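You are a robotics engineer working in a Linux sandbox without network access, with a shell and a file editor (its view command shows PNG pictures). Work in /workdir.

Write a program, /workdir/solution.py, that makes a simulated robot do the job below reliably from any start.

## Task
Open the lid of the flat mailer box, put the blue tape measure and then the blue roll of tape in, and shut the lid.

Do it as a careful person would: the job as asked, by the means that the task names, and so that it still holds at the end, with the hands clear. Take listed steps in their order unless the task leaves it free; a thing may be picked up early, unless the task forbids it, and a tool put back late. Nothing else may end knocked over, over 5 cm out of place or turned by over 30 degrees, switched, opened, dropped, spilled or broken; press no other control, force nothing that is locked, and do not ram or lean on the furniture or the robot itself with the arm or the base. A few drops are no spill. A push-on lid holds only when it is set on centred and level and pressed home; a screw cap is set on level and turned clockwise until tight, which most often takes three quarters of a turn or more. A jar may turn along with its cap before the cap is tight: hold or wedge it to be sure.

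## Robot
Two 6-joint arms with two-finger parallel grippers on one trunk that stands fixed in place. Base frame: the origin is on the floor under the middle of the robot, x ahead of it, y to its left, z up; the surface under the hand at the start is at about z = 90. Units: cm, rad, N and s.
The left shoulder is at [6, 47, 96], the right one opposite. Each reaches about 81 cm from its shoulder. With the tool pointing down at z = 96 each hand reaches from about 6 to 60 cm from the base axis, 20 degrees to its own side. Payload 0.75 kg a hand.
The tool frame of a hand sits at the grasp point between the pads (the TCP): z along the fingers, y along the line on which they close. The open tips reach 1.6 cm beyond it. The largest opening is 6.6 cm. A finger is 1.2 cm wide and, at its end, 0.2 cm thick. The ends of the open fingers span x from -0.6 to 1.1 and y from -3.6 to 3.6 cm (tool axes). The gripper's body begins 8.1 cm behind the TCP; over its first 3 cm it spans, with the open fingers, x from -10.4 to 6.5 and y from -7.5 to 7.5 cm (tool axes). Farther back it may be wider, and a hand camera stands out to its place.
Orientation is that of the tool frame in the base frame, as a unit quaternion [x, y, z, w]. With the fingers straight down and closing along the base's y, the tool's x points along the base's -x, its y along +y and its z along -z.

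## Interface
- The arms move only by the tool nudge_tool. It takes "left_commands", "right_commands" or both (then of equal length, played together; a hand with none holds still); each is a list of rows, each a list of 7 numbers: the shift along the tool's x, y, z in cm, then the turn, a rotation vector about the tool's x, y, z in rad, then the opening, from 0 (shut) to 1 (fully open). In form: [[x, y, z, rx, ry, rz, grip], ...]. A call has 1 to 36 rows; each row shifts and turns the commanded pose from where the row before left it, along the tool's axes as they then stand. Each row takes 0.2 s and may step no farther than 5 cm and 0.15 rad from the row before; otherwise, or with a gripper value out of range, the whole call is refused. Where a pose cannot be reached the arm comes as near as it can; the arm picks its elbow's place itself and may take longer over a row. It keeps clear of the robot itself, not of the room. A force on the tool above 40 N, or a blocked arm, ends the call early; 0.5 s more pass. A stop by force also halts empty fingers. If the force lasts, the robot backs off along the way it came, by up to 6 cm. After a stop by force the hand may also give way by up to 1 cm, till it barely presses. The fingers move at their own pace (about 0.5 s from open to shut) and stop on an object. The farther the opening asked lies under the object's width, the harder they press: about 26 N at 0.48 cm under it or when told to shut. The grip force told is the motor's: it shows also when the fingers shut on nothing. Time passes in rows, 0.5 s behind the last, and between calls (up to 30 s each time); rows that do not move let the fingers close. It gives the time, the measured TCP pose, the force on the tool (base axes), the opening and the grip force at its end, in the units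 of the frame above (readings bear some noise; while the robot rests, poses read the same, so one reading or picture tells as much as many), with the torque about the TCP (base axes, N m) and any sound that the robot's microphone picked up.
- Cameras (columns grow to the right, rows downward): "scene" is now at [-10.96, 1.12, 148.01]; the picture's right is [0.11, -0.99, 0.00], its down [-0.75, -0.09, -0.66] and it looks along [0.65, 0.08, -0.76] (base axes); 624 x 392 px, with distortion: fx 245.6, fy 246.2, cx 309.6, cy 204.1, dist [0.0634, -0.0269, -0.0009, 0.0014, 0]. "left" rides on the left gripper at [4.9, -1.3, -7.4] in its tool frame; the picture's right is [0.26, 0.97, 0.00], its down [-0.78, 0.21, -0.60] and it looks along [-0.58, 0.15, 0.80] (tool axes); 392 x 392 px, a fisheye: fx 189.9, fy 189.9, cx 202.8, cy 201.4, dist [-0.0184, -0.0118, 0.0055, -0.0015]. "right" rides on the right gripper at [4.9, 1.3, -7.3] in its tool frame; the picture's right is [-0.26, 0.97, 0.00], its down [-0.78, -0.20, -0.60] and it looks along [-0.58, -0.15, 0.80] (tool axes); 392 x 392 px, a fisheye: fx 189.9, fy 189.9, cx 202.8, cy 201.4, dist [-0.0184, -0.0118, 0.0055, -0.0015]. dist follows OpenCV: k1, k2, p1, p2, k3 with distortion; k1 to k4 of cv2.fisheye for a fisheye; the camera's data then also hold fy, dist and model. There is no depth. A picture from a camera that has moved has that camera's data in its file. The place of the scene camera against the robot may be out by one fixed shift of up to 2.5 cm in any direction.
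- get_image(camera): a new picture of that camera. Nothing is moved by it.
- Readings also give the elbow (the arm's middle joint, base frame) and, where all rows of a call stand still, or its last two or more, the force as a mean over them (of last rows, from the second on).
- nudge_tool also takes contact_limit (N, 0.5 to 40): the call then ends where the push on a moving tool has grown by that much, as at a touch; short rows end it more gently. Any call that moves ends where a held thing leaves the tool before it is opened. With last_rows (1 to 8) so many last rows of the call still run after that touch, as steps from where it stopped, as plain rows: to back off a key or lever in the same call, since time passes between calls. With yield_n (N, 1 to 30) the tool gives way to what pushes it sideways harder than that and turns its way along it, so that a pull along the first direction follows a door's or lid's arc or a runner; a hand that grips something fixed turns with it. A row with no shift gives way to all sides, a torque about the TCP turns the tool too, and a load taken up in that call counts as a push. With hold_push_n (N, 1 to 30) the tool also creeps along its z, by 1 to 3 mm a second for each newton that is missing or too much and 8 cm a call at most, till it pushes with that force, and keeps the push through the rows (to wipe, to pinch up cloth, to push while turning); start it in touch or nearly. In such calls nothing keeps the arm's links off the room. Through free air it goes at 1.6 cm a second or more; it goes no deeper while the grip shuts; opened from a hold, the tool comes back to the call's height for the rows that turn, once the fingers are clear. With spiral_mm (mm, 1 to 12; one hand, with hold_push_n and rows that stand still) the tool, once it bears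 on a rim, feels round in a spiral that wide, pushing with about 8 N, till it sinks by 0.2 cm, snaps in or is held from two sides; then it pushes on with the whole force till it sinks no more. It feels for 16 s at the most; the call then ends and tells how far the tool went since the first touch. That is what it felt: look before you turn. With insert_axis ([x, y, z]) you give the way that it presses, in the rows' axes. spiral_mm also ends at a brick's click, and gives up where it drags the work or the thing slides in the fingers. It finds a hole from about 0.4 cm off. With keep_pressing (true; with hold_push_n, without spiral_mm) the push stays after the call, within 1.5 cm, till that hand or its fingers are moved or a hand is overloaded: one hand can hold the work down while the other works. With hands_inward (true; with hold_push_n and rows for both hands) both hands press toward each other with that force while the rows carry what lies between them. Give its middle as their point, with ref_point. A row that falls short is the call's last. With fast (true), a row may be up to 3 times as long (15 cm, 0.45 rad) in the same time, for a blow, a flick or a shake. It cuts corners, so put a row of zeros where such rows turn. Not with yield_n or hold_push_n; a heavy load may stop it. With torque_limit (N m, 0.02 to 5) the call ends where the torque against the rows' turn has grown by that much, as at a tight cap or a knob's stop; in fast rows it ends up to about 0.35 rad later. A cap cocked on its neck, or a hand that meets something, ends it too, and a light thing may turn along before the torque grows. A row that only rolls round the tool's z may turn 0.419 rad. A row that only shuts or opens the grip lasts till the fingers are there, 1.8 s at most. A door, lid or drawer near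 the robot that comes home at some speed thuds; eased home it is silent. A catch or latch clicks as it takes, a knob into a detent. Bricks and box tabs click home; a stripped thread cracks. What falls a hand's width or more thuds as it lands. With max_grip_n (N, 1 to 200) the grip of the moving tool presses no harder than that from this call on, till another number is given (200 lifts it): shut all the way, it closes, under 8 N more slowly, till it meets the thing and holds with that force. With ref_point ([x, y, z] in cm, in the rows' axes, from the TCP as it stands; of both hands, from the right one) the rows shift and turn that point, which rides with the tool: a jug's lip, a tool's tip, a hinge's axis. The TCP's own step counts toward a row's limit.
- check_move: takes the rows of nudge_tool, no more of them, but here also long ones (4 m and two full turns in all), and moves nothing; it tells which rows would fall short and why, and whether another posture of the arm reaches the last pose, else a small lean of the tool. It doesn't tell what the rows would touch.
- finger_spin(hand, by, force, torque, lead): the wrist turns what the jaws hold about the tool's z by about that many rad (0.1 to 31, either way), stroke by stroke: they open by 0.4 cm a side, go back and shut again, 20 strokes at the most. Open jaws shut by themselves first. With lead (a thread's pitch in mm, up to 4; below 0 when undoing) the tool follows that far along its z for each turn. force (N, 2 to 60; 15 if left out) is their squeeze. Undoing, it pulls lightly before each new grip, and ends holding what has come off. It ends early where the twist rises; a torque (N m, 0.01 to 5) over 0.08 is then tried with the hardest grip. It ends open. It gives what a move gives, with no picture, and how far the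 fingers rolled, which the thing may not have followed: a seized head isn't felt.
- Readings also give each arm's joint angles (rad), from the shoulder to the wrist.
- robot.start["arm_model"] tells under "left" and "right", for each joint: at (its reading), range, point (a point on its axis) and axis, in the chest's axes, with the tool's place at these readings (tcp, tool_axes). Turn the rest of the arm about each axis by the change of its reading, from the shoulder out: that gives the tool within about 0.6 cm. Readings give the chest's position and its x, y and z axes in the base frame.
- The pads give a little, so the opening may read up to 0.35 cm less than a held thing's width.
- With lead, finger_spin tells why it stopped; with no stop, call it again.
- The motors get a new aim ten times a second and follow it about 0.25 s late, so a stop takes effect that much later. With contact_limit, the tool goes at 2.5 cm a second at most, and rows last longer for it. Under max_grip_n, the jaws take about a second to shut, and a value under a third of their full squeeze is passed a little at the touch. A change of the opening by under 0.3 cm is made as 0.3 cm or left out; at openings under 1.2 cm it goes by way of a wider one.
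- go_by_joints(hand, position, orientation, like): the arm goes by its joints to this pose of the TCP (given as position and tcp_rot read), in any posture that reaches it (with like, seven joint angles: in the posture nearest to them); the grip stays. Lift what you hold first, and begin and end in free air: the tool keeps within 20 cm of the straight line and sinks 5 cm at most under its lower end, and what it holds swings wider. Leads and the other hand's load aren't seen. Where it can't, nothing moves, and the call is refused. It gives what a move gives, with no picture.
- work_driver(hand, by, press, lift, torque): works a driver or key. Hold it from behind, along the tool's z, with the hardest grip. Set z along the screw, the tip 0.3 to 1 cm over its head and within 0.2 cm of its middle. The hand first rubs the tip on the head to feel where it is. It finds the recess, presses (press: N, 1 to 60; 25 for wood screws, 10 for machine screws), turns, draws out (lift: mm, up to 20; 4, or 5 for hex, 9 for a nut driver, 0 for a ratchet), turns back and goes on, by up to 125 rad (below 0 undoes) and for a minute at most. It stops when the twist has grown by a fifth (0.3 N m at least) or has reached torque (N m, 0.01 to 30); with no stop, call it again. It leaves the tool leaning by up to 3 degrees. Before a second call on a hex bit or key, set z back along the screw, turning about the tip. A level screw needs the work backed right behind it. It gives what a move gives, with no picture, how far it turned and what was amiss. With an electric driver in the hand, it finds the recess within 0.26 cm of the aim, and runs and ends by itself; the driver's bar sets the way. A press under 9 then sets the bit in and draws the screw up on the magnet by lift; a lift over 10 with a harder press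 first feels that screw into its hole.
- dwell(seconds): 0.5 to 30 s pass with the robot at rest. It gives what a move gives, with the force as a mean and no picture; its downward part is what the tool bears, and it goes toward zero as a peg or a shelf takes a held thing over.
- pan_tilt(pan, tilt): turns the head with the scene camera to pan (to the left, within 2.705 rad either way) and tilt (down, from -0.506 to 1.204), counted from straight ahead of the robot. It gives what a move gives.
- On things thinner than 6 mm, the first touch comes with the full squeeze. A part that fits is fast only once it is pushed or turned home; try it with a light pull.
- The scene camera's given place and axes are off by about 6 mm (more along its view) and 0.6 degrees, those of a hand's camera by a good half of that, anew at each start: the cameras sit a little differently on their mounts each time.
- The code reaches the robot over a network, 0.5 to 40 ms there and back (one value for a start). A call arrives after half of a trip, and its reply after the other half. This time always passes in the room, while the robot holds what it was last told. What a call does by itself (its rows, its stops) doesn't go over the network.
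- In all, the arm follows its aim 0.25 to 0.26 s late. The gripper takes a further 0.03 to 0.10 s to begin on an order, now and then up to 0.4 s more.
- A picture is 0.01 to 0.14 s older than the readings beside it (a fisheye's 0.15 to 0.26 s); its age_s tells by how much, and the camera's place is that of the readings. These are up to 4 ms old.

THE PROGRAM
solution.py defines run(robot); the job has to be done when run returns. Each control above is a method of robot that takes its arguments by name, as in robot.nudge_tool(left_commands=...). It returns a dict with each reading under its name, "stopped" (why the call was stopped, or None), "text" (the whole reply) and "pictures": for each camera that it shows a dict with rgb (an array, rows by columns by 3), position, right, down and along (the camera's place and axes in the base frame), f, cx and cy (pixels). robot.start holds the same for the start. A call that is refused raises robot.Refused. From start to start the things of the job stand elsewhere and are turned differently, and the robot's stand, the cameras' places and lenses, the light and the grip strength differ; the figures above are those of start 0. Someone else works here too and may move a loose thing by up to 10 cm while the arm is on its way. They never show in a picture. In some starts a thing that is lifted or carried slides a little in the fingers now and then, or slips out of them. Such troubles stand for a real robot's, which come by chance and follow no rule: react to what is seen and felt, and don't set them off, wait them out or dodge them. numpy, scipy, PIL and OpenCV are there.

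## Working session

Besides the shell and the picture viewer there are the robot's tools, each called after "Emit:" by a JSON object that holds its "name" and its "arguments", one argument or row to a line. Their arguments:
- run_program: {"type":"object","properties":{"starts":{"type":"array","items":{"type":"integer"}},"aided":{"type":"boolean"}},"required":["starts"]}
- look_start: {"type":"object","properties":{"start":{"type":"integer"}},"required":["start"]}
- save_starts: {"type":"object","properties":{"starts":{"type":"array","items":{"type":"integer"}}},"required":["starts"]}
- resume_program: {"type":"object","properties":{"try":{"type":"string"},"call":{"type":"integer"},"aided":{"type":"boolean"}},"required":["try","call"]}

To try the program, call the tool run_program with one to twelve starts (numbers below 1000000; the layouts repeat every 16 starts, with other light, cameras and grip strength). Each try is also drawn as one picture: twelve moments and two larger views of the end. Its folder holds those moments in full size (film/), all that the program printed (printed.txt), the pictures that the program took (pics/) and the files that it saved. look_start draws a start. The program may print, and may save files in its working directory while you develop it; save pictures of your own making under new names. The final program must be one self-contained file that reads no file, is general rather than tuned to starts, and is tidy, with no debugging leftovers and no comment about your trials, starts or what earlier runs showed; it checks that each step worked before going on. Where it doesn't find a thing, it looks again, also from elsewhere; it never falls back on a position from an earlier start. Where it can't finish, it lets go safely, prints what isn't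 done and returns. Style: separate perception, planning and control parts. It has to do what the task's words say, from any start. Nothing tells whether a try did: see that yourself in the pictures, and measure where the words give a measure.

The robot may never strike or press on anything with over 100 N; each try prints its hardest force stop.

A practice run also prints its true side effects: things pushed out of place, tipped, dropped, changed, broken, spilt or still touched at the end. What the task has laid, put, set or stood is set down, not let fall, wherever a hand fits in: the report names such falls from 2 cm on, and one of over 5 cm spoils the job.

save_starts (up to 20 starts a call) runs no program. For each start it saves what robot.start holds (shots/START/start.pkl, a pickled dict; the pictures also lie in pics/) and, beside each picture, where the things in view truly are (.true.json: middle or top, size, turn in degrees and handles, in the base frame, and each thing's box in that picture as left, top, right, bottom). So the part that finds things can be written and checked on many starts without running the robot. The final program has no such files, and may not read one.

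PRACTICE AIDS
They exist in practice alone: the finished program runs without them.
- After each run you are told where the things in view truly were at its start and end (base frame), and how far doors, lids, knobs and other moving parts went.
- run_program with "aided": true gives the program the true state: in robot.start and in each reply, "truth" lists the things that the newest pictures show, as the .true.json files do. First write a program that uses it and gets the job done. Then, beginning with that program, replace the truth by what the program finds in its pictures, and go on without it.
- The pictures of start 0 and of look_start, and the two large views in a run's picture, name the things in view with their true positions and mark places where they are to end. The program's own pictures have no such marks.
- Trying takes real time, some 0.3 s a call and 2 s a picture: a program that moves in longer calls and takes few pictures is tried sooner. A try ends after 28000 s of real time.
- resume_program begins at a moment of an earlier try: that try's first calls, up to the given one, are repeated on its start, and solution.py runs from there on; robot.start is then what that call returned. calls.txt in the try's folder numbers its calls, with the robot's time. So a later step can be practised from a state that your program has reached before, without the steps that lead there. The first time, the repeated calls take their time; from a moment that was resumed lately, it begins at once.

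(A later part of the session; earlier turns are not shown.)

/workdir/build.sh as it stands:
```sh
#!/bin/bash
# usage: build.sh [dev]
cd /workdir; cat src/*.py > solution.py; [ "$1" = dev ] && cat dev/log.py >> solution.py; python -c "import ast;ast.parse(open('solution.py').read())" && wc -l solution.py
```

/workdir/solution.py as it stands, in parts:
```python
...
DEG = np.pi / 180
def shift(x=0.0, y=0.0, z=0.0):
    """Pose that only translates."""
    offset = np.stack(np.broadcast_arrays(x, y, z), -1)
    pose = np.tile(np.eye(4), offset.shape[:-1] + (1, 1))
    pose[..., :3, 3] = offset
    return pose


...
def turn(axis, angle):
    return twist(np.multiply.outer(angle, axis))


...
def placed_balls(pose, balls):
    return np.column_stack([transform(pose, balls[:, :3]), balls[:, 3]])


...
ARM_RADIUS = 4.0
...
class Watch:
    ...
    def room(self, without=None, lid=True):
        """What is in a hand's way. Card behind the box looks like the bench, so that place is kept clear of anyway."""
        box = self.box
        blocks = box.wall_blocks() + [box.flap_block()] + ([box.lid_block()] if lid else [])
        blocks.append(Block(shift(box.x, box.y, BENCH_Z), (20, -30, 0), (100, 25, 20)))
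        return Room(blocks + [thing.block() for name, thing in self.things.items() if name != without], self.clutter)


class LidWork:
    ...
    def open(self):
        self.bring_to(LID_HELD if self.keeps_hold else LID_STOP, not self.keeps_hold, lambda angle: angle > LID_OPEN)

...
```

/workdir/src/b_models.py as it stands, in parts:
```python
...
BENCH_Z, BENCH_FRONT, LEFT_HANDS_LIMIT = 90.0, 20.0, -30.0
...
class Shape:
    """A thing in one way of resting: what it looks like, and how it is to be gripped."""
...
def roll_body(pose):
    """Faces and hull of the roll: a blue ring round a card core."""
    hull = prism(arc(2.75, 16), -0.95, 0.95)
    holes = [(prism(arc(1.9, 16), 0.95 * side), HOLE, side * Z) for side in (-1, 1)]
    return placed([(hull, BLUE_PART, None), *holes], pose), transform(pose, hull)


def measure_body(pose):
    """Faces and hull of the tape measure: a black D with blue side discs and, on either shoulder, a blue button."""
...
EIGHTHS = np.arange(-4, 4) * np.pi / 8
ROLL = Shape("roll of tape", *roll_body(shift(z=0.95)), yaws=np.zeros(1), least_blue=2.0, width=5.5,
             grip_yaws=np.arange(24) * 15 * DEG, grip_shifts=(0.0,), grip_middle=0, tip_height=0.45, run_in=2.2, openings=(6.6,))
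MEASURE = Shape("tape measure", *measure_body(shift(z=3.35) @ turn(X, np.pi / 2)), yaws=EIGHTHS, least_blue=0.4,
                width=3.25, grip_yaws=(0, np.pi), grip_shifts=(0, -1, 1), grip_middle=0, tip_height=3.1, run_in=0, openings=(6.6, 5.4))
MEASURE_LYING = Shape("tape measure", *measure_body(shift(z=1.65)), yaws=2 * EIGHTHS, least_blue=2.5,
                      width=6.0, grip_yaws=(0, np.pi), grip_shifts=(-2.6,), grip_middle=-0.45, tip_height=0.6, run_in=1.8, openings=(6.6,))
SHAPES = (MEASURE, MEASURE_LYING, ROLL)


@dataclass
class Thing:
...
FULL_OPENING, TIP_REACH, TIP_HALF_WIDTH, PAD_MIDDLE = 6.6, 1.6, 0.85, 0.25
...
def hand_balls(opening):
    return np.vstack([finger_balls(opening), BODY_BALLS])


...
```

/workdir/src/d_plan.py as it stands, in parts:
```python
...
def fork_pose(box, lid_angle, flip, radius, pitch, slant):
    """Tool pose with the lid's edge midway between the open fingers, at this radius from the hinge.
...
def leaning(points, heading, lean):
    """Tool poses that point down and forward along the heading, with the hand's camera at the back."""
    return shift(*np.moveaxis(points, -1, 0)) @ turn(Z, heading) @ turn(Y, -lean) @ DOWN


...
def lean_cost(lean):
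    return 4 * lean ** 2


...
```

```bash
cd /workdir && cat src/d_plan.py
```

```text
# ======================================================================================
# Planning
# ======================================================================================

ARM_RADIUS = 4.0
NO_WAY = 1000.0


def shortfall(value, wanted):
    """Cost of having less of a margin than wanted: 0 when there is enough, 1 when there is none."""
    return np.maximum(1 - value / wanted, 0) ** 2


class Arm:
    """Elbow-up inverse kinematics of one arm, to judge poses by."""

    def __init__(self, side, start):
        model = start["arm_model"][side]
        points = np.array(model["point"]) + start["chest position"]
        self.shoulder = points[1]
        upper, fore = points[3] - points[1], points[5] - points[3]
        self.upper, self.fore = length(upper), length(fore)
        self.hand = length(np.array(model["tcp"]) - model["point"][5])
        self.limits = np.array(model["range"])[[1, 3, 4, 5, 6]]
        self.shoulder_zero = model["at"][1] + np.arctan2(upper[2], upper[0])
        self.elbow_zero = model["at"][3] - np.arccos(dot(unit(upper), unit(fore)))

    def posture(self, poses):
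        """Elbow, wrist, and the angles of the five joints after the first."""
        pointing = poses[..., :3, 2]
        wrist = origin(poses) - self.hand * pointing
        span = wrist - self.shoulder
        outward = unit(span * (1, 1, 0))
        reach = length(span)
        cosine = (self.upper ** 2 + reach ** 2 - self.fore ** 2) / (2 * self.upper * reach)
        rise = np.arcsin(span[..., 2] / reach) + np.arccos(np.clip(cosine, -1, 1))
        upper = outward * np.cos(rise)[..., None] + Z * np.sin(rise)[..., None]
        elbow = self.shoulder + self.upper * upper
        fore = unit(wrist - elbow)
        elbow_axis, wrist_axis = np.cross(Z, outward), unit(np.cross(fore, pointing))

        def angle_about(axis, a, b):
            return np.arctan2(dot(np.cross(a, b), axis), dot(a, b))

        joints = np.stack([self.shoulder_zero - rise, self.elbow_zero + angle_about(elbow_axis, upper, fore),
                           angle_about(fore, elbow_axis, wrist_axis), angle_about(wrist_axis, fore, pointing),
                           angle_about(pointing, wrist_axis, poses[..., :3, 1])], -1)
        return elbow, wrist, joints

    def strain(self, poses):
        """Cost of poses near the end of the reach, a joint's limit or a singular posture."""
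        _, wrist, joints = self.posture(poses)
        span = wrist - self.shoulder
        to_limit = np.minimum(joints - self.limits[:, 0], self.limits[:, 1] - joints)
        margins = np.stack([(self.upper + self.fore - 0.6 - length(span)) / 3.0,
                            (length(span[..., :2]) - 9) / 10.0,
                            (span[..., 0] + 3) / 8.0,
                            (joints[..., 3] - 0.25) / 0.35,
                            (to_limit[..., [0, 1, 3]].min(-1) - 0.04) / 0.2,
                            (to_limit[..., [2, 4]].min(-1) - 0.2) / 0.6], -1)
        return 3 * shortfall(margins, 1).sum(-1) + NO_WAY * (margins.min(-1) < 0)

    def link_points(self, poses):
        """Points along the forearm and the upper arm."""
        elbow, wrist, _ = self.posture(poses)
        steps = np.linspace(0, 1, 6)[:, None]
        return np.concatenate([wrist[..., None, :] + steps * (elbow - wrist)[..., None, :],
                               elbow[..., None, :] + steps[1:4] * (self.shoulder - elbow)[..., None, :]], -2)


@dataclass
class Room:
    """What a hand has to keep clear of: known blocks, and other clutter (anything with a distance)."""
    blocks: list
    clutter: object

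    def distance(self, points):
        return np.min([solid.distance(points) for solid in self.blocks + [self.clutter]], 0)

    def clearance(self, poses, balls):
        return (self.distance(transform(poses, balls[:, :3])) - balls[:, 3]).min(-1)

    def rate(self, arm, poses, balls):
        """The arm's strain at each pose, and the clearance of the arm and of these balls round the tool."""
        strain, clearance = arm.strain(poses), np.full(len(poses), 4.0)
        fit = strain < NO_WAY
        if fit.any():
            links = arm.link_points(poses[fit])
            link_room = np.minimum(self.distance(links), links[..., 2] - BENCH_Z).min(-1) - ARM_RADIUS
            clearance[fit] = np.min([self.clearance(poses[fit], balls), link_room, over_bench(poses[fit], BODY_BALLS)], 0)
        return strain, clearance

    def cost(self, arm, poses, balls):
        strain, clearance = self.rate(arm, poses, balls)
        return strain + crowding(clearance)


def over_bench(poses, balls):
    return (transform(poses, balls[:, :3])[..., 2] - balls[:, 3]).min(-1) - BENCH_Z


def crowding(clearance):
    return 2 * shortfall(clearance, 4.0) + 20 * shortfall(clearance, 1.8)


def between(start, end, long_way=False):
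    """Poses on a straight line; the lean from straight down and the yaw change evenly along it."""
    def lean_and_yaw(pose):
        pointing = pose[:3, 2]
        lean = unit(np.cross(-Z, pointing)) * np.arccos(np.clip(-pointing[2], -1, 1))
        level = twist(-lean) @ pose @ DOWN
        return lean, np.arctan2(level[1, 0], level[0, 0])

    (lean0, yaw0), (lean1, yaw1) = lean_and_yaw(start), lean_and_yaw(end)
    swing = wrap(yaw1 - yaw0)
    if long_way:
        swing -= np.sign(swing) * 2 * np.pi
    way = origin(end) - origin(start)
    count = int(max(length(way) / 1.5, (abs(swing) + length(lean1 - lean0)) / 0.1)) + 1
    part = np.arange(1, count + 1) / count
    return (shift(*(origin(start) + part[:, None] * way).T) @ twist(lean0 + part[:, None] * (lean1 - lean0))
            @ turn(Z, yaw0 + part * swing) @ DOWN)


def bowed(route, by):
    """The route, bent sideways by that much in its middle."""
    sideways = unit(np.cross(Z, origin(route[-1]) - origin(route[0])))
    return shift(*np.outer(sideways, by * np.sin(np.linspace(0, np.pi, len(route))))) @ route


def best_heights(arm, room, route, balls, keep_low=False):
    """The cheapest way to follow a route while going up and down as needed, and its cost.

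    The arm sags on its way, so every cm of clearance counts, up to five or so.
    """
    ends = route[[0, -1], 2, 3]
    levels = np.unique(np.append(np.arange(ends.min(), BENCH_Z + 35), ends))
    first, last = np.searchsorted(levels, ends)
    poses = shift(z=levels - route[:, 2, 3:]) @ route[:, None]
    strain, clearance = room.rate(arm, poses.reshape(-1, 4, 4), balls)
    margin, height_cost = (0.7, 0.04) if keep_low else (0, 0)
    clearance = np.minimum(clearance - margin, over_bench(poses, balls).ravel() + margin)
    costs = (0.03 + 0.5 * strain + 0.1 * np.exp(np.minimum((4 - clearance) / 0.8, 7))).reshape(len(route), -1)
    costs += height_cost * (levels - levels[0])
    total, trail = np.where(np.arange(len(levels)) == first, 0, np.inf), []
    for cost in costs:
        summed = np.cumsum(cost) - cost / 2
        ways = total + np.abs(summed[:, None] - summed) + (cost[:, None] + cost) / 2
        trail.append(ways.argmin(1))
        total = ways.min(1)
    path, level = [], last
    for column, entries in zip(poses[::-1], trail[::-1]):
        path += [column[k] for k in dict.fromkeys((level, entries[level]))]
        level = entries[level]
    return total[last], np.array(path[::-1])


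def fall_risk(room, route, load):
    """Cost of carrying a load far, above other things, or near the bench's edge."""
    below = transform(route, load[:, :3]) * (1, 1, 0) + (BENCH_Z + 2) * Z
    to_things, to_edge = room.distance(below).min(-1), below[..., 0].min(-1) - BENCH_FRONT
    return np.sum(shortfall(to_things, 7.0) + 8 * shortfall(to_edge, 12.0)) + 0.1 * length(np.diff(origin(route), axis=0)).sum()


def plan_travel(arm, room, start, goal, balls, load=None):
    """A free path from start to goal: straight, with the wrist going either way round, or by a point aside.

    A load (balls in the tool frame) is carried low, and round other things rather than over them.
    """
    routes = [np.array([start, *between(start, goal, long_way)]) for long_way in (False, True)]
    for x, y in itertools.product((27, 36), (14, 28, 42)):
        aside = shift(x, np.sign(arm.shoulder[1]) * y, BENCH_Z + 20) @ DOWN
        routes.append(np.array([start, *between(start, aside), *between(aside, goal)]))
    if load is not None:
        routes += [bowed(route, by) for route in routes[:2] for by in (-12, -8, -4, 4, 8, 12)]

    def rated(route):
        if load is None:
            return best_heights(arm, room, route, balls)
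        cost, path = best_heights(arm, room, route, np.vstack([balls, load]), keep_low=True)
        return cost + fall_risk(room, route, load), path

    cost, path = min(map(rated, routes), key=lambda way: way[0])
    if cost > NO_WAY:
        raise Trouble("there is no free way for the arm")
    return path[1:]


# ---- the lid ----

FORK_DEPTH, FORK_STANDOFF, SAG = 3.2, 6.5, 0.6


def fork_pose(box, lid_angle, flip, radius, pitch, slant):
    """Tool pose with the lid's edge midway between the open fingers, at this radius from the hinge.

    pitch tips the fingers out of the lid's plane, slant turns them within it. The pose is a little high,
    as the fingers hang lower than they are read, and the upper one must not press on the lid.
    """
    tip = TIP_REACH * np.cos(slant)
    inward = FORK_DEPTH - tip * np.cos(pitch) + FULL_OPENING / 2 * np.abs(np.sin(pitch))
    above = tip * np.sin(pitch) - FORK_DEPTH * np.tan(pitch) / 2
    return (shift(z=SAG) @ box.lid_pose(lid_angle) @ shift(radius, HALF_LENGTH - inward, above)
            @ turn(X, pitch) @ turn(Z, slant) @ turn(X, np.pi / 2) @ turn(Z, flip))


def backed_off(pose):
    return pose @ shift(z=-FORK_STANDOFF)


@dataclass
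class Swing:
    """How the fork stands on the lid at each angle of a swing."""
    angles: np.ndarray
    flip: float
    stands: np.ndarray    # radius, pitch and slant

    def poses(self, box, angles):
        order = np.argsort(self.angles)
        return fork_pose(box, angles, self.flip, *(np.interp(angles, self.angles[order], values) for values in self.stands[order].T))


def plan_swing(arm, room, box, end_angle, leave_at_end):
    """The cheapest way to fork the lid where it is and to swing it to end_angle.

    The nearer the fork is to the hinge, the more it drags the box along.
    """
    angles = np.linspace(box.lid, end_angle, int(abs(end_angle - box.lid) / (13 * DEG)) + 2)
    radius, pitch, slant = grid((15.5, 18, 20.5, 23), np.arange(-30, 36, 7.2) * DEG, np.arange(-40, 51, 10) * DEG)
    stands = np.column_stack([radius, pitch, slant])
    change = length((stands[:, None] - stands) / (20, 1, 1))
    change = np.where(change < 13 * DEG, 10 * change ** 2, NO_WAY)
    stand_cost = 0.006 * (23 - radius) ** 2 + 2 * pitch ** 2 + 0.5 * slant ** 2
    balls = hand_balls(FULL_OPENING)

    def costs(flip, angle):
        poses = fork_pose(box, angle, flip, radius, pitch, slant)
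        lid = replace(box, lid=angle).lid_block(half_thickness=2.0)
        body_room = (lid.distance(transform(poses, BODY_BALLS[:, :3])) - BODY_BALLS[:, 3]).min(-1)
        cost = room.cost(arm, poses, balls) + crowding(body_room + 1) + stand_cost
        if angle == angles[0] or (angle == angles[-1] and leave_at_end):
            return 2 * cost + room.cost(arm, backed_off(poses), balls)
        return cost

    def cheapest(flip):
        total, trail = costs(flip, angles[0]), []
        for angle in angles[1:]:
            trail.append(np.argmin(total + change, 1))
            total = costs(flip, angle) + np.min(total + change, 1)
        picks = [total.argmin()]
        for back in reversed(trail):
            picks.insert(0, back[picks[0]])
        return total.min(), Swing(angles, flip, stands[picks])

    cost, swing = min(map(cheapest, (0, np.pi)), key=lambda way: way[0])
    if cost >= NO_WAY:
        raise Trouble("the lid is out of reach")
    return swing


# ---- places to show the hand and to look from ----

def leaning(points, heading, lean):
    """Tool poses that point down and forward along the heading, with the hand's camera at the back."""
    return shift(*np.moveaxis(points, -1, 0)) @ turn(Z, heading) @ turn(Y, -lean) @ DOWN


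def heading_from(arm, points):
    outward = points - arm.shoulder
    return np.arctan2(outward[..., 1], outward[..., 0])


def plan_show(arm, room, box, eye):
    """Poses over the shut lid in which the eye sees both fingertips against it; one for each of some places."""
    x, y, skew, lean = grid(np.arange(-10, 11, 4.0), np.arange(-16, 17, 4.0), np.arange(-30, 61, 15) * DEG, LEANS)
    on_lid = transform(box.pose(), np.column_stack([x, y, np.full(len(x), WALL_HEIGHT)]))
    sight = unit(eye - on_lid)
    points = on_lid + sight * 7.5 / sight[:, 2:]
    poses = leaning(points, heading_from(arm, points) + skew, lean)
    body = transform(poses, BODY_BALLS[:, :3]) - points[:, None]
    in_line = length(np.cross(body, sight[:, None])) - BODY_BALLS[:, 3]
    cost = (room.cost(arm, poses, hand_balls(FULL_OPENING)) + 10 * shortfall(in_line.min(1), 3.0)
            + 3 * dot(poses[:, :3, 1], sight) ** 2 + 3 * dot(poses[:, :3, 2], sight) ** 2
            + 4 * shortfall(box.depth_inside(on_lid), 9.0))
    best = [np.argmin(cost + NO_WAY * (y != row)) for row in np.unique(y)]
    return [poses[index] for index in sorted(best, key=cost.item)[:3] if cost[index] < NO_WAY]


def plan_look(arm, room, point):
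    """A pose from which the hand's camera looks down at a point on the bench, or None."""
    back, height, skew, lean = grid((0, 4, 8), (16, 20, 24), np.arange(-60, 61, 20) * DEG, LEANS[:4])
    heading = heading_from(arm, point) + skew
    ahead = np.column_stack([np.cos(heading), np.sin(heading), 0 * heading])
    poses = leaning(point * (1, 1, 0) - (back + 18 * np.tan(lean))[:, None] * ahead + (BENCH_Z + height)[:, None] * Z, heading, lean)
    cost = room.cost(arm, poses, hand_balls(FULL_OPENING)) + lean_cost(lean) + 0.1 * np.abs(back - 4) + 0.05 * height + 0.3 * skew ** 2
    return poses[cost.argmin()] if cost.min() < 20 else None


def search_points(box):
    """Places to look at for a thing that is missing: in the box, and round about beside it."""
    return [np.array([box.x + ahead, box.y + aside, BENCH_Z]) for aside in (32, 10, -10, 48) for ahead in (-6, 8)]


# ---- the things ----

LEANS = np.array([0, 10, 20, 28, 36, 44]) * DEG
HOVER, OVER, BESIDE, AROUND, GRIPPING = range(5)


def grip_pose(shape, yaw, along, lean):
    """Tool pose in a thing's frame; the hand leans back about the line on which the fingers close."""
    height = shape.tip_height + 0.6 * np.cos(lean) + TIP_HALF_WIDTH * np.abs(np.sin(lean))
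    return (shift(y=shape.grip_middle) @ turn(Z, yaw) @ shift(along, 0, height) @ turn(Y, -lean) @ DOWN
            @ shift(-PAD_MIDDLE, 0, 0.6 - TIP_REACH))


def grip_stations(shape, yaw, along, lean):
    """The tool's poses on its way to a grip: HOVER, just OVER the thing, down BESIDE it, AROUND it, GRIPPING."""
    gripping, short = (grip_pose(shape, yaw, along - back, lean) for back in (0, shape.run_in))
    over = shift(z=shape.height - shape.tip_height + 1.3) @ short
    return np.array([shift(z=1.5) @ over @ shift(z=-3.5), over, shift(z=0.6) @ short, shift(z=0.6) @ gripping, gripping])


def lean_cost(lean):
    return 4 * lean ** 2


def release_opening(shape):
    return min(shape.width + 2.0, FULL_OPENING)


def load_balls(shape, in_thing):
    """Balls in the tool frame that cover a held thing."""
    points = shape.hull[::2] - unit(shape.hull[::2] - shape.hull.mean(0)) * 0.8
    return np.column_stack([to_local(in_thing, points), np.ones(len(points))])


def worst_cost(arm, room, pose_sets, balls):
    """For alternatives that each pass through one pose of each set, the cost of their worst pose."""
    cost = room.cost(arm, pose_sets[0], balls)
    for poses in pose_sets[1:]:
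        fit = cost < NO_WAY
        cost[fit] = np.maximum(cost[fit], room.cost(arm, poses[fit], balls))
    return cost


@dataclass
class Grip:
    stations: np.ndarray
    opening: float
    cost: float

    @property
    def in_thing(self):
        return self.stations[GRIPPING]


def plan_grip(arm, room, thing, lean):
    shape = thing.shape
    yaw, along = grid(shape.grip_yaws, shape.grip_shifts)
    stations = grip_stations(shape, yaw, along, lean)
    poses = thing.pose() @ stations
    wrist_roll = arm.posture(poses[GRIPPING])[2][:, 4]
    grips = []
    for opening in shape.openings:
        cost = (worst_cost(arm, room, [*poses, shift(z=5) @ poses[GRIPPING]], hand_balls(opening))
                + np.abs(along - shape.grip_shifts[0]) + (FULL_OPENING - opening) + 0.2 * wrist_roll ** 2 + lean_cost(lean))
        grips.append(Grip(stations[:, cost.argmin()], opening, cost.min()))
    return min(grips, key=lambda grip: grip.cost)


def plan_lift(arm, room, start, balls):
    """Poses that lift a held thing, and take it a little away from whatever stands close beside it."""
    aside = np.column_stack(grid(np.arange(-3, 4.0), np.arange(-3, 4.0)))
    stages = [shift(*(part * aside).T, 1.5 + part) @ start for part in (0.2, 0.5, 1)]
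    cost = sum(room.cost(arm, poses, balls) for poses in stages) + 0.1 * length(aside)
    return [shift(z=1.5) @ start, stages[-1][cost.argmin()]]


def drop_options(arm, room, box, shape, in_thing, count):
    """Good poses in the box for a thing that is held so, and their costs."""
    balls = hand_balls(release_opening(shape))
    held_heading = np.arctan2(-in_thing[0, 1], in_thing[1, 1])

    def rate(options, rises):
        across, along, skew = options.T
        spots = transform(box.pose(), np.column_stack([across, along, np.full(len(along), CARD)]))
        places = shift(*spots.T) @ turn(Z, heading_from(arm, spots) + skew - held_heading)
        cost = worst_cost(arm, room, [shift(z=rise) @ places @ in_thing for rise in rises], balls)
        gap = room.distance(transform(places, shape.hull[::2])).min(-1)
        return places, cost + crowding(1.3 * gap) + 0.3 * skew ** 2 + 6 * shortfall(HALF_LENGTH - along, 12.0)

    options = np.column_stack(grid(np.arange(-10, 10.1, 2.0), np.arange(-16, 14.1, 2.0), np.arange(-45, 46, 15) * DEG))
    options = options[np.argsort(rate(options, [0])[1])[:count]]
    steps = np.column_stack(grid((-0.7, 0, 0.7), (-0.7, 0, 0.7), np.array([-5, 0, 5]) * DEG))
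    places, cost = rate((options[:, None] + steps).reshape(-1, 3), [0, 5, 10])
    best = cost.reshape(count, -1).argmin(1) + len(steps) * np.arange(count)
    return places[best], cost[best]


def hindrance(arm, room, box, later_shape):
    """A function that tells how much harder a thing's place in the box makes it to put in a later one."""
    balls = np.vstack([hand_balls(FULL_OPENING), (0, 0, 0, later_shape.width / 2 - 0.5)])
    tools, costs = [], []
    for lean in LEANS:
        in_thing = grip_pose(later_shape, 0, 0, lean)
        places, cost = drop_options(arm, room, box, later_shape, in_thing, 40)
        tools.append(places @ in_thing)
        costs.append(cost + lean_cost(lean))
    costs = np.concatenate(costs)
    best = np.argsort(costs)[:150]
    centres = transform(np.concatenate(tools)[best], balls[:, :3])

    def extra_cost(block):
        return np.min(costs[best] + crowding((block.distance(centres) - balls[:, 3]).min(-1))) - costs.min()

    return extra_cost


def plan_drop(arm, room, box, shape, in_thing, extra_cost=None):
    """The best pose in the box for a thing that is held so, and its cost."""
    places, cost = drop_options(arm, room, box, shape, in_thing, 90 if extra_cost else 20)
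    if extra_cost:
        cost += [extra_cost(Block(place, shape.hull.min(0), shape.hull.max(0))) for place in places]
    return places[cost.argmin()], cost.min()


def plan_transfer(arm, room, box, thing, extra_cost):
    """A grip that suits both the place where the thing is and a place in the box."""
    grips = [plan_grip(arm, room, thing, lean) for lean in LEANS]
    costs = [grip.cost + plan_drop(arm, room, box, thing.shape, grip.in_thing, extra_cost)[1] for grip in grips]
    if min(costs) >= NO_WAY:
        raise Trouble(f"the {thing.shape.name} cannot be reached and brought into the box")
    return grips[int(np.argmin(costs))]
```

```bash
cd /workdir && cat src/e_control.py
```

```text
# ======================================================================================
# Control
# ======================================================================================

MAX_ROWS = 36
GRIP_FORCE = 22.0


class Link:
    """The robot together with its latest readings."""

    def __init__(self, robot):
        self.robot = robot
        self.start = robot.start
        self.readings = dict(robot.start)

    def call(self, control, **arguments):
        try:
            reply = getattr(self.robot, control)(**arguments)
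        except self.robot.Refused as refusal:
            raise Trouble(f"{control} was refused: {refusal}") from refusal
        self.readings.update(reply)
        return reply

    def picture(self, camera):
        return self.call("get_image", camera=camera)["pictures"][camera]


class Hand:
    """Moves one hand along poses given in the base frame."""

    def __init__(self, link, side):
        self.link, self.side = link, side
        self.arm = Arm(side, link.start)
        self.home = self.aim = self.pose()
        self.trim = np.zeros(3)
        self.opening = FULL_OPENING

    def reading(self, name):
        return np.array(self.link.readings[f"{self.side}_{name}"])

    def pose(self):
        pose = shift(*self.reading("position"))
        pose[:3, :3] = Rotation.from_quat(self.reading("tcp_rot")).as_matrix()
        return pose

    def width(self):
        return float(self.reading("width"))

    def balls(self):
        """Balls that cover the hand and the arm where they are now."""
        pose = self.pose()
        joints = [origin(pose @ shift(z=-self.arm.hand)), self.reading("elbow"), self.arm.shoulder]
        links = np.vstack([np.linspace(a, b, 10) for a, b in zip(joints, joints[1:])])
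        return np.vstack([placed_balls(pose, hand_balls(self.width())), np.column_stack([links, np.full(len(links), ARM_RADIUS)])])

    def play(self, rows, **options):
        commands = [[*map(float, row), self.opening / FULL_OPENING] for row in rows]
        return self.link.call("nudge_tool", **{f"{self.side}_commands": commands}, **options)

    def follow(self, path, step=2.5, **options):
        """Goes through the poses at up to step cm a row. Returns why it was stopped, or None."""
        rows, aims = [], []
        aim = self.aim
        for pose in shift(*self.trim) @ np.reshape(path, (-1, 4, 4)):
            change = np.linalg.inv(aim) @ pose
            spin = rotation_vector(change)
            count = int(max(length(origin(change)) / step, length(spin) / 0.13)) + 1
            for k in range(count):
                move = twist(-spin * k / count)[:3, :3] @ origin(change) / count
                rows.append([*move, *spin / count])
                aim = aim @ shift(*move) @ twist(spin / count)
                aims.append(aim)
        for first in range(0, len(rows), MAX_ROWS):
            batch = rows[first:first + MAX_ROWS]
            reply = self.play(batch, **options)
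            self.aim = aims[first + len(batch) - 1]
            why = reply["stopped"] or ("out of reach" if "out of reach" in reply["text"] else None)
            if why:
                self.aim, self.trim = self.pose(), np.zeros(3)
                return why
        return None

    def move(self, path, **options):
        why = self.follow(path, **options)
        if why:
            raise Trouble(f"the {self.side} hand was stopped: {why}")

    def goal(self):
        """Where the hand was last told to be."""
        return shift(*-self.trim) @ self.aim

    def rise(self, by):
        self.move(shift(z=by) @ self.goal(), step=1.2)

    def travel(self, room, goal, load=None):
        """Goes to the goal by a free way; load are the balls round a thing in the hand."""
        if np.allclose(goal, self.goal(), atol=0.01):
            return
        path = plan_travel(self.arm, room, self.goal(), goal, hand_balls(max(self.width(), self.opening)), load)
        self.trim = np.zeros(3)
        self.move(path)

    def settle(self, goal, tolerance=0.3, weights=(1, 1, 1)):
        """Goes to a goal nearby and takes out what the soft joints leave of the way."""
        self.move(goal, step=1.5)
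        for _ in range(3):
            error = (origin(goal) - origin(self.pose())) * weights
            if length(error) < tolerance:
                break
            self.trim = np.clip(self.trim + 0.8 * error, -2, 2)
            self.move(goal, step=1.5)

    def lower(self, goal):
        """Goes down till it meets something, and returns whether it got to the goal. A first stop may be mere friction."""
        return any(self.follow(goal, step=0.4, contact_limit=limit) is None for limit in (15, 22))

    def touch_down(self, goal):
        """Lowers a held thing till the hand no longer follows; in the force reading, friction hides so light a touch."""
        self.follow(shift(z=0.9) @ goal, step=0.4)
        for rise in (0.2, -0.5, -1.2, -1.9):
            height = self.pose()[2, 3]
            if self.follow(shift(z=rise) @ goal, step=0.4) or height - self.pose()[2, 3] < 0.25:
                return

    def set_fingers(self, opening, **options):
        self.opening = opening
        self.play([np.zeros(6)], **options)

    def holds(self, shape):
        return self.opening == 0 and abs(self.width() - shape.width) < 0.9
```

```bash
cd /workdir && cat src/f_job.py
```

```text
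# ======================================================================================
# The job
# ======================================================================================

ORDER = (MEASURE.name, ROLL.name)
HEAD_POSES = ((0.0, 0.8), (0.4, 0.8), (-0.4, 0.8), (0.0, 1.05))
LID_HELD, LID_OPEN, LID_SHUT = 107 * DEG, 85 * DEG, 4 * DEG
OUT_OF_THE_WAY = shift(20, -88, 113) @ turn(Z, -70 * DEG) @ DOWN


class Watch:
    """Takes the pictures, and keeps up to date what is known of the bench."""

    def __init__(self, link, hands):
        self.link, self.hands = link, hands
        self.offset, self.wood = np.zeros(3), {}
        self.box = self.overview = self.clutter = None
        self.things, self.in_overview, self.packed = {}, [], set()

    def wanted(self):
        return [name for name in ORDER if name not in self.packed]

    def view(self, camera):
        picture = self.link.picture(camera)
        if camera not in self.wood:
            self.wood[camera] = wood_colour(picture["rgb"])
        return View(picture, self.wood[camera], self.offset if camera == "scene" else 0)

    def scene_view(self):
        view = self.view("scene")
        for hand in self.hands:
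            view.hide(hand.balls())
        return view

    def hand_view(self, hand):
        self.link.call("dwell", seconds=0.5)
        view = self.view(hand.side)
        view.hide(placed_balls(hand.pose(), finger_balls(hand.width())))
        view.cover([self.things[name] for name in self.packed])
        return view

    def turn_head(self, pan, tilt):
        self.link.call("pan_tilt", pan=pan, tilt=tilt)

    def find_box(self):
        for head_pose in HEAD_POSES:
            self.turn_head(*head_pose)
            box = find_shut_box(self.scene_view())
            if box:
                self.offset[2] += BENCH_Z - box.z
                self.box = replace(box, z=BENCH_Z)
                return
        raise Trouble("the box is not to be seen")

    def calibrate(self, hand):
        """Corrects the scene camera's place by the fingertips that are shown to it. Returns whether it saw them."""
        error = camera_error(self.view("scene"), hand.pose(), hand.width())
        if error is not None:
            self.offset -= error
            self.box = replace(self.box, x=self.box.x - error[0], y=self.box.y - error[1])
        return error is not None

    def follow_box(self):
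        for _ in range(2):
            box = track_box(self.scene_view(), self.box)
            if box:
                self.box = box
                return box
        raise Trouble("lost sight of the box")

    def survey(self):
        """Looks over the bench for the things that are still to pack, and for what else stands there."""
        view = self.overview = self.scene_view()
        self.things = {name: self.things[name] for name in self.packed}
        view.cover(self.things.values(), margin=5)
        self.in_overview = [sighting.thing for sighting in find_things(view, self.wanted()).values()]
        self.note(self.in_overview)

    def note(self, things):
        self.things.update({thing.shape.name: thing for thing in things})
        self.clutter = Clutter(clutter_heights(self.overview, self.box, [*self.in_overview, *self.things.values()]))

    def look_round(self, hand):
        """Notes the wanted things that the hand's camera shows."""
        self.note([sighting.thing for sighting in find_things(self.hand_view(hand), self.wanted()).values()])

    def look_closely(self, hand, expected):
        """The thing as the hand's camera shows it, where it is expected or elsewhere."""
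        name = expected.shape.name
        view = self.hand_view(hand)
        sightings = [fit_thing(view, expected), find_things(view, self.wanted()).get(name)]
        likely = [sighting for sighting in sightings if sighting and sighting.likely()]
        if not likely:
            raise Trouble(f"the {name} is not where it was")
        thing = max(likely, key=lambda sighting: sighting.score * (1.3 if sighting.thing.is_near(expected) else 1)).thing
        self.note([thing])
        return thing

    def room(self, without=None, lid=True):
        """What is in a hand's way. Card behind the box looks like the bench, so that place is kept clear of anyway."""
        box = self.box
        blocks = box.wall_blocks() + [box.flap_block()] + ([box.lid_block()] if lid else [])
        blocks.append(Block(shift(box.x, box.y, BENCH_Z), (20, -30, 0), (100, 25, 20)))
        return Room(blocks + [thing.block() for name, thing in self.things.items() if name != without], self.clutter)


class LidWork:
    """Opens and shuts the lid with the hand that is next to the box's open end."""

    def __init__(self, watch, hand, keeps_hold):
        self.watch, self.hand, self.keeps_hold = watch, hand, keeps_hold
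        self.swing = None
        self.angle = 0.0

    def fork(self, end_angle, leave_at_end):
        """Slides the open fingers round the lid's edge."""
        watch, hand = self.watch, self.hand
        watch.follow_box()
        for _ in range(3):
            box = watch.box
            swing = plan_swing(hand.arm, watch.room(lid=False), box, end_angle, leave_at_end)
            hand.travel(watch.room(), backed_off(swing.poses(box, box.lid)))
            if watch.follow_box().is_near(box):
                self.swing, self.angle = swing, watch.box.lid
                hand.settle(backed_off(self.fork_pose()), 0.5)
                hand.settle(self.fork_pose(), 0.5)
                return
        raise Trouble("the box does not stay where it is")

    def fork_pose(self):
        return self.swing.poses(self.watch.box, self.angle)

    def swing_to(self, end_angle):
        """Takes the lid along in stages, and follows the box if it slides."""
        angles = np.linspace(self.angle, end_angle, int(abs(end_angle - self.angle) / (3.5 * DEG)) + 2)[1:]
        for stage in np.array_split(angles, len(angles) // 9 + 1):
            self.hand.move(self.swing.poses(self.watch.box, stage))
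            self.angle = stage[-1]
            if abs(self.watch.follow_box().lid - self.angle) > 25 * DEG:
                raise Trouble("the lid did not come along")

    def leave(self):
        if self.swing:
            self.swing = None
            self.hand.move(backed_off(self.hand.goal()), step=1.5)

    def bring_to(self, end_angle, leave_at_end, is_there):
        for _ in range(3):
            try:
                if not self.swing:
                    self.fork(end_angle, leave_at_end)
                self.swing_to(end_angle)
                if leave_at_end:
                    self.leave()
                if is_there(self.watch.follow_box().lid):
                    return
            except Trouble as trouble:
                print(f"Trying the lid again: {trouble}.")
            self.leave()
        raise Trouble("the lid does not stay where it is put")

    def open(self):
        self.bring_to(LID_HELD if self.keeps_hold else LID_STOP, not self.keeps_hold, lambda angle: angle > LID_OPEN)

    def shut(self):
        self.bring_to(0.0, True, lambda angle: angle < LID_SHUT)


class Packing:
    """Takes things from the bench and sets them down in the open box."""

    def __init__(self, watch, hand):
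        self.watch, self.hand = watch, hand
        self.has_slipped = False

    def pack(self, name):
        """A thing that slips out is taken up again and set down, even if it has landed in the box."""
        for _ in range(8):
            try:
                thing = self.locate(name)
                if self.has_slipped or not self.watch.box.holds(thing):
                    self.has_slipped = False
                    thing = self.transfer(name)
                if self.watch.box.holds(thing):
                    self.watch.packed.add(name)
                    return
            except Trouble as trouble:
                print(f"Trying the {name} again: {trouble}.")
                self.withdraw()
        raise Trouble(f"the {name} could not be put in")

    def locate(self, name):
        """Looks for a thing with the scene camera, then from above with the hand's."""
        watch, hand = self.watch, self.hand
        last_places = [watch.things[name].middle()] if name in watch.things else []
        last_places.append(origin(hand.pose()))
        hand.travel(watch.room(), hand.home)
        watch.follow_box()
        watch.survey()
        for point in last_places + search_points(watch.box):
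            if name in watch.things:
                break
            pose = plan_look(hand.arm, watch.room(), point)
            if pose is not None:
                hand.travel(watch.room(), pose)
                watch.look_round(hand)
        if name not in watch.things:
            raise Trouble(f"the {name} is not to be seen")
        return watch.things[name]

    def transfer(self, name):
        """Brings a thing into the box, and returns it as it is seen afterwards."""
        watch, hand = self.watch, self.hand
        room = watch.room(without=name)
        extra_cost = hindrance(hand.arm, room, watch.box, ROLL) if name != ROLL.name else None
        grip = self.reach_for(name, extra_cost)
        thing = watch.things[name]
        self.grasp(thing, grip)
        try:
            place = self.set_down_in_box(thing.shape, grip, extra_cost)
        except Trouble:
            self.has_slipped = not hand.holds(thing.shape)
            if not self.has_slipped:
                self.set_down(thing.shape, grip, thing.pose())
            raise
        hand.set_fingers(release_opening(thing.shape))
        hand.rise(10)
        return watch.look_closely(hand, Thing.at(thing.shape, place))

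    def reach_for(self, name, extra_cost):
        """Brings the open fingers down beside a thing, with two looks at it on the way. Returns the grip."""
        watch, hand = self.watch, self.hand
        for _ in range(4):
            planned = watch.things[name]
            grip = plan_transfer(hand.arm, watch.room(without=name), watch.box, planned, extra_cost)
            hand.opening = grip.opening
            hand.travel(watch.room(), planned.pose() @ grip.stations[HOVER])
            thing = watch.look_closely(hand, planned)
            if thing.is_near(planned):
                hand.settle(thing.pose() @ grip.stations[OVER], 0.4)
                thing = watch.look_closely(hand, thing)
            if thing.is_near(planned):
                hand.settle(thing.pose() @ grip.stations[OVER], 0.25)
                if not hand.lower(thing.pose() @ grip.stations[BESIDE]):
                    raise Trouble("the fingers met something on their way down")
                return grip
        raise Trouble(f"the {name} does not stay where it is")

    def grasp(self, thing, grip):
        hand, stations = self.hand, thing.pose() @ grip.stations
        if thing.shape.run_in:
            hand.settle(stations[BESIDE], 0.4)
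            hand.move(stations[AROUND], step=0.75)
        hand.settle(stations[GRIPPING], 0.25)
        hand.set_fingers(0, max_grip_n=GRIP_FORCE)
        if not hand.holds(thing.shape):
            raise Trouble(f"the fingers closed to {hand.width():.1f} cm")

    def set_down_in_box(self, shape, grip, extra_cost):
        """Returns the place. If the hand comes to rest too high, it looks at the box again and tries once more."""
        watch, hand = self.watch, self.hand
        for _ in range(2):
            watch.follow_box()
            place, _ = plan_drop(hand.arm, watch.room(without=shape.name), watch.box, shape, grip.in_thing, extra_cost)
            if self.set_down(shape, grip, place) < 1.6:
                break
        return place

    def set_down(self, shape, grip, place):
        """Carries the held thing to a place and lowers it. Returns how far above it the hand came to rest."""
        hand, goal = self.hand, place @ grip.in_thing
        room, load = self.watch.room(without=shape.name), load_balls(shape, grip.in_thing)
        hand.move(plan_lift(hand.arm, room, hand.goal(), np.vstack([hand_balls(shape.width), load])), step=1.2)
        hand.travel(room, shift(z=3) @ goal, load)
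        hand.settle(shift(z=3) @ goal, 0.4, weights=(1, 1, 0))
        hand.touch_down(goal)
        if not hand.holds(shape):
            raise Trouble(f"the {shape.name} is no longer in the fingers")
        return hand.pose()[2, 3] - goal[2, 3]

    def withdraw(self):
        """Opens the fingers and takes the hand straight up, clear of the things."""
        self.hand.set_fingers(FULL_OPENING)
        self.hand.follow(shift(z=max(BENCH_Z + 13 - self.hand.pose()[2, 3], 0)) @ self.hand.goal(), step=1.2)


class Job:
    def __init__(self, robot):
        link = Link(robot)
        self.left, self.right = Hand(link, "left"), Hand(link, "right")
        self.watch = Watch(link, (self.left, self.right))
        self.packing = Packing(self.watch, self.left)
        self.lid = None

    def steps(self):
        return [("find the box", self.prepare), ("open the lid", lambda: self.lid.open()),
                *[(f"put the {name} in", lambda name=name: self.packing.pack(name)) for name in ORDER],
                ("shut the lid", self.shut)]

    def prepare(self):
        """Finds the box, squares the scene camera with the hands and shares out the work."""
        watch, left = self.watch, self.left
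        watch.find_box()
        watch.survey()
        for pose in plan_show(left.arm, watch.room(), watch.box, watch.overview.eye):
            left.travel(watch.room(), pose)
            if watch.calibrate(left):
                break
        else:
            raise Trouble("the scene camera does not show the fingertips")
        left.travel(watch.room(), left.home)
        watch.follow_box()
        watch.survey()
        if np.cos(watch.box.heading) > 0:
            self.right.move(between(self.right.goal(), OUT_OF_THE_WAY))
            self.lid = LidWork(watch, left, keeps_hold=False)
        else:
            self.lid = LidWork(watch, self.right, keeps_hold=True)

    def shut(self):
        self.left.set_fingers(FULL_OPENING)
        self.left.travel(self.watch.room(), self.left.home)
        self.lid.shut()

    def stand_clear(self):
        """Lowers the lid if a hand still keeps it up, and takes the hands away."""
        if self.lid and self.lid.swing:
            self.shut()
        if self.lid:
            for hand in (self.left, self.lid.hand):
                hand.travel(self.watch.room(), hand.home)


def run(robot):
    job = Job(robot)
    steps = job.steps()
    try:
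        while steps:
            steps[0][1]()
            steps.pop(0)
        print("Done: both things are in the box, and its lid is shut.")
    except Trouble as trouble:
        print(f"Stopped, as {trouble}. Not done: {', '.join(name for name, _ in steps)}.")
    try:
        job.stand_clear()
    except Trouble as trouble:
        print(f"The hands stay where they are, as {trouble}.")
```

```bash
cd /workdir && ./build.sh && python - <<'E'
import ast,re,collections
s=open('solution.py').read()
t=ast.parse(s)
names=collections.Counter(re.findall(r'[A-Za-z_][A-Za-z_0-9]*',s))
defs=[]
for n in ast.walk(t):
    if isinstance(n,(ast.FunctionDef,ast.ClassDef)): defs.append(n.name)
    if isinstance(n,ast.Name) and isinstance(n.ctx,ast.Store): defs.append(n.id)
    if isinstance(n,ast.Attribute) and isinstance(n.ctx,ast.Store): defs.append(n.attr)
    if isinstance(n,ast.alias): defs.append(n.asname or n.name)
    if isinstance(n,ast.arg): defs.append(n.arg)
print([d for d in set(defs) if names[d]<2])
print([(i+1,len(l)) for i,l in enumerate(s.split('\n')) if len(l)>130])
print([l for l in s.split('\n') if re.search(r'truth|open\(|pickle|debug|start \d|trial',l)])
E
```

```text
1587 solution.py
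[]
[(247, 135), (249, 139), (891, 133), (965, 133), (966, 135), (1162, 131)]
['    def open(self):', '        return [("find the box", self.prepare), ("open the lid", lambda: self.lid.open()),']
```

```bash
cd /workdir && python - <<'E'
import re
p='src/b_models.py'
s=open(p).read()
old=s[s.index('ROLL = Shape('):s.index('SHAPES = (')]
new='''ROLL = Shape("roll of tape", *roll_body(shift(z=0.95)), yaws=np.zeros(1), least_blue=2.0,
             width=5.5, grip_yaws=np.arange(24) * 15 * DEG, grip_shifts=(0.0,), grip_middle=0,
             tip_height=0.45, run_in=2.2, openings=(6.6,))
MEASURE = Shape("tape measure", *measure_body(shift(z=3.35) @ turn(X, np.pi / 2)), yaws=EIGHTHS, least_blue=0.4,
                width=3.25, grip_yaws=(0, np.pi), grip_shifts=(0, -1, 1), grip_middle=0,
                tip_height=3.1, run_in=0, openings=(6.6, 5.4))
MEASURE_LYING = Shape("tape measure", *measure_body(shift(z=1.65)), yaws=2 * EIGHTHS, least_blue=2.5,
                      width=6.0, grip_yaws=(0, np.pi), grip_shifts=(-2.6,), grip_middle=-0.45,
                      tip_height=0.6, run_in=1.8, openings=(6.6,))
'''
open(p,'w').write(s.replace(old,new))
p='src/d_plan.py'
s=open(p).read()
def rep(a,b):
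    global s
    assert s.count(a)==1,a
    s=s.replace(a,b)
rep('''        return fork_pose(box, angles, self.flip, *(np.interp(angles, self.angles[order], values) for values in self.stands[order].T))
''','''        stand = [np.interp(angles, self.angles[order], values) for values in self.stands[order].T]
        return fork_pose(box, angles, self.flip, *stand)
''')
rep('''    poses = leaning(point * (1, 1, 0) - (back + 18 * np.tan(lean))[:, None] * ahead + (BENCH_Z + height)[:, None] * Z, heading, lean)
    cost = room.cost(arm, poses, hand_balls(FULL_OPENING)) + lean_cost(lean) + 0.1 * np.abs(back - 4) + 0.05 * height + 0.3 * skew ** 2
''','''    above = point * (1, 1, 0) + (BENCH_Z + height)[:, None] * Z
    poses = leaning(above - (back + 18 * np.tan(lean))[:, None] * ahead, heading, lean)
    cost = (room.cost(arm, poses, hand_balls(FULL_OPENING)) + lean_cost(lean)
            + 0.1 * np.abs(back - 4) + 0.05 * height + 0.3 * skew ** 2)
''')
open(p,'w').write(s)
E
./build.sh && awk 'length>130{print FILENAME":"NR": "length}' solution.py; sed -n 1155,1170p solution.py; python -c "import solution" && cp solution.py dev/plain_027.py
```

```text
1593 solution.py
solution.py:1168: 131
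    def pose(self):
        pose = shift(*self.reading("position"))
        pose[:3, :3] = Rotation.from_quat(self.reading("tcp_rot")).as_matrix()
        return pose

    def width(self):
        return float(self.reading("width"))

    def balls(self):
        """Balls that cover the hand and the arm where they are now."""
        pose = self.pose()
        joints = [origin(pose @ shift(z=-self.arm.hand)), self.reading("elbow"), self.arm.shoulder]
        links = np.vstack([np.linspace(a, b, 10) for a, b in zip(joints, joints[1:])])
        return np.vstack([placed_balls(pose, hand_balls(self.width())), np.column_stack([links, np.full(len(links), ARM_RADIUS)])])

    def play(self, rows, **options):
```

```bash
cd /workdir && python - <<'E'
p='src/e_control.py'
s=open(p).read()
a='''        return np.vstack([placed_balls(pose, hand_balls(self.width())), np.column_stack([links, np.full(len(links), ARM_RADIUS)])])
'''
b='''        arm_balls = np.column_stack([links, np.full(len(links), ARM_RADIUS)])
        return np.vstack([placed_balls(pose, hand_balls(self.width())), arm_balls])
'''
assert s.count(a)==1
open(p,'w').write(s.replace(a,b))
E
./build.sh && python -c "import solution" && cp solution.py dev/plain_027.py
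```

```text
1594 solution.py
```

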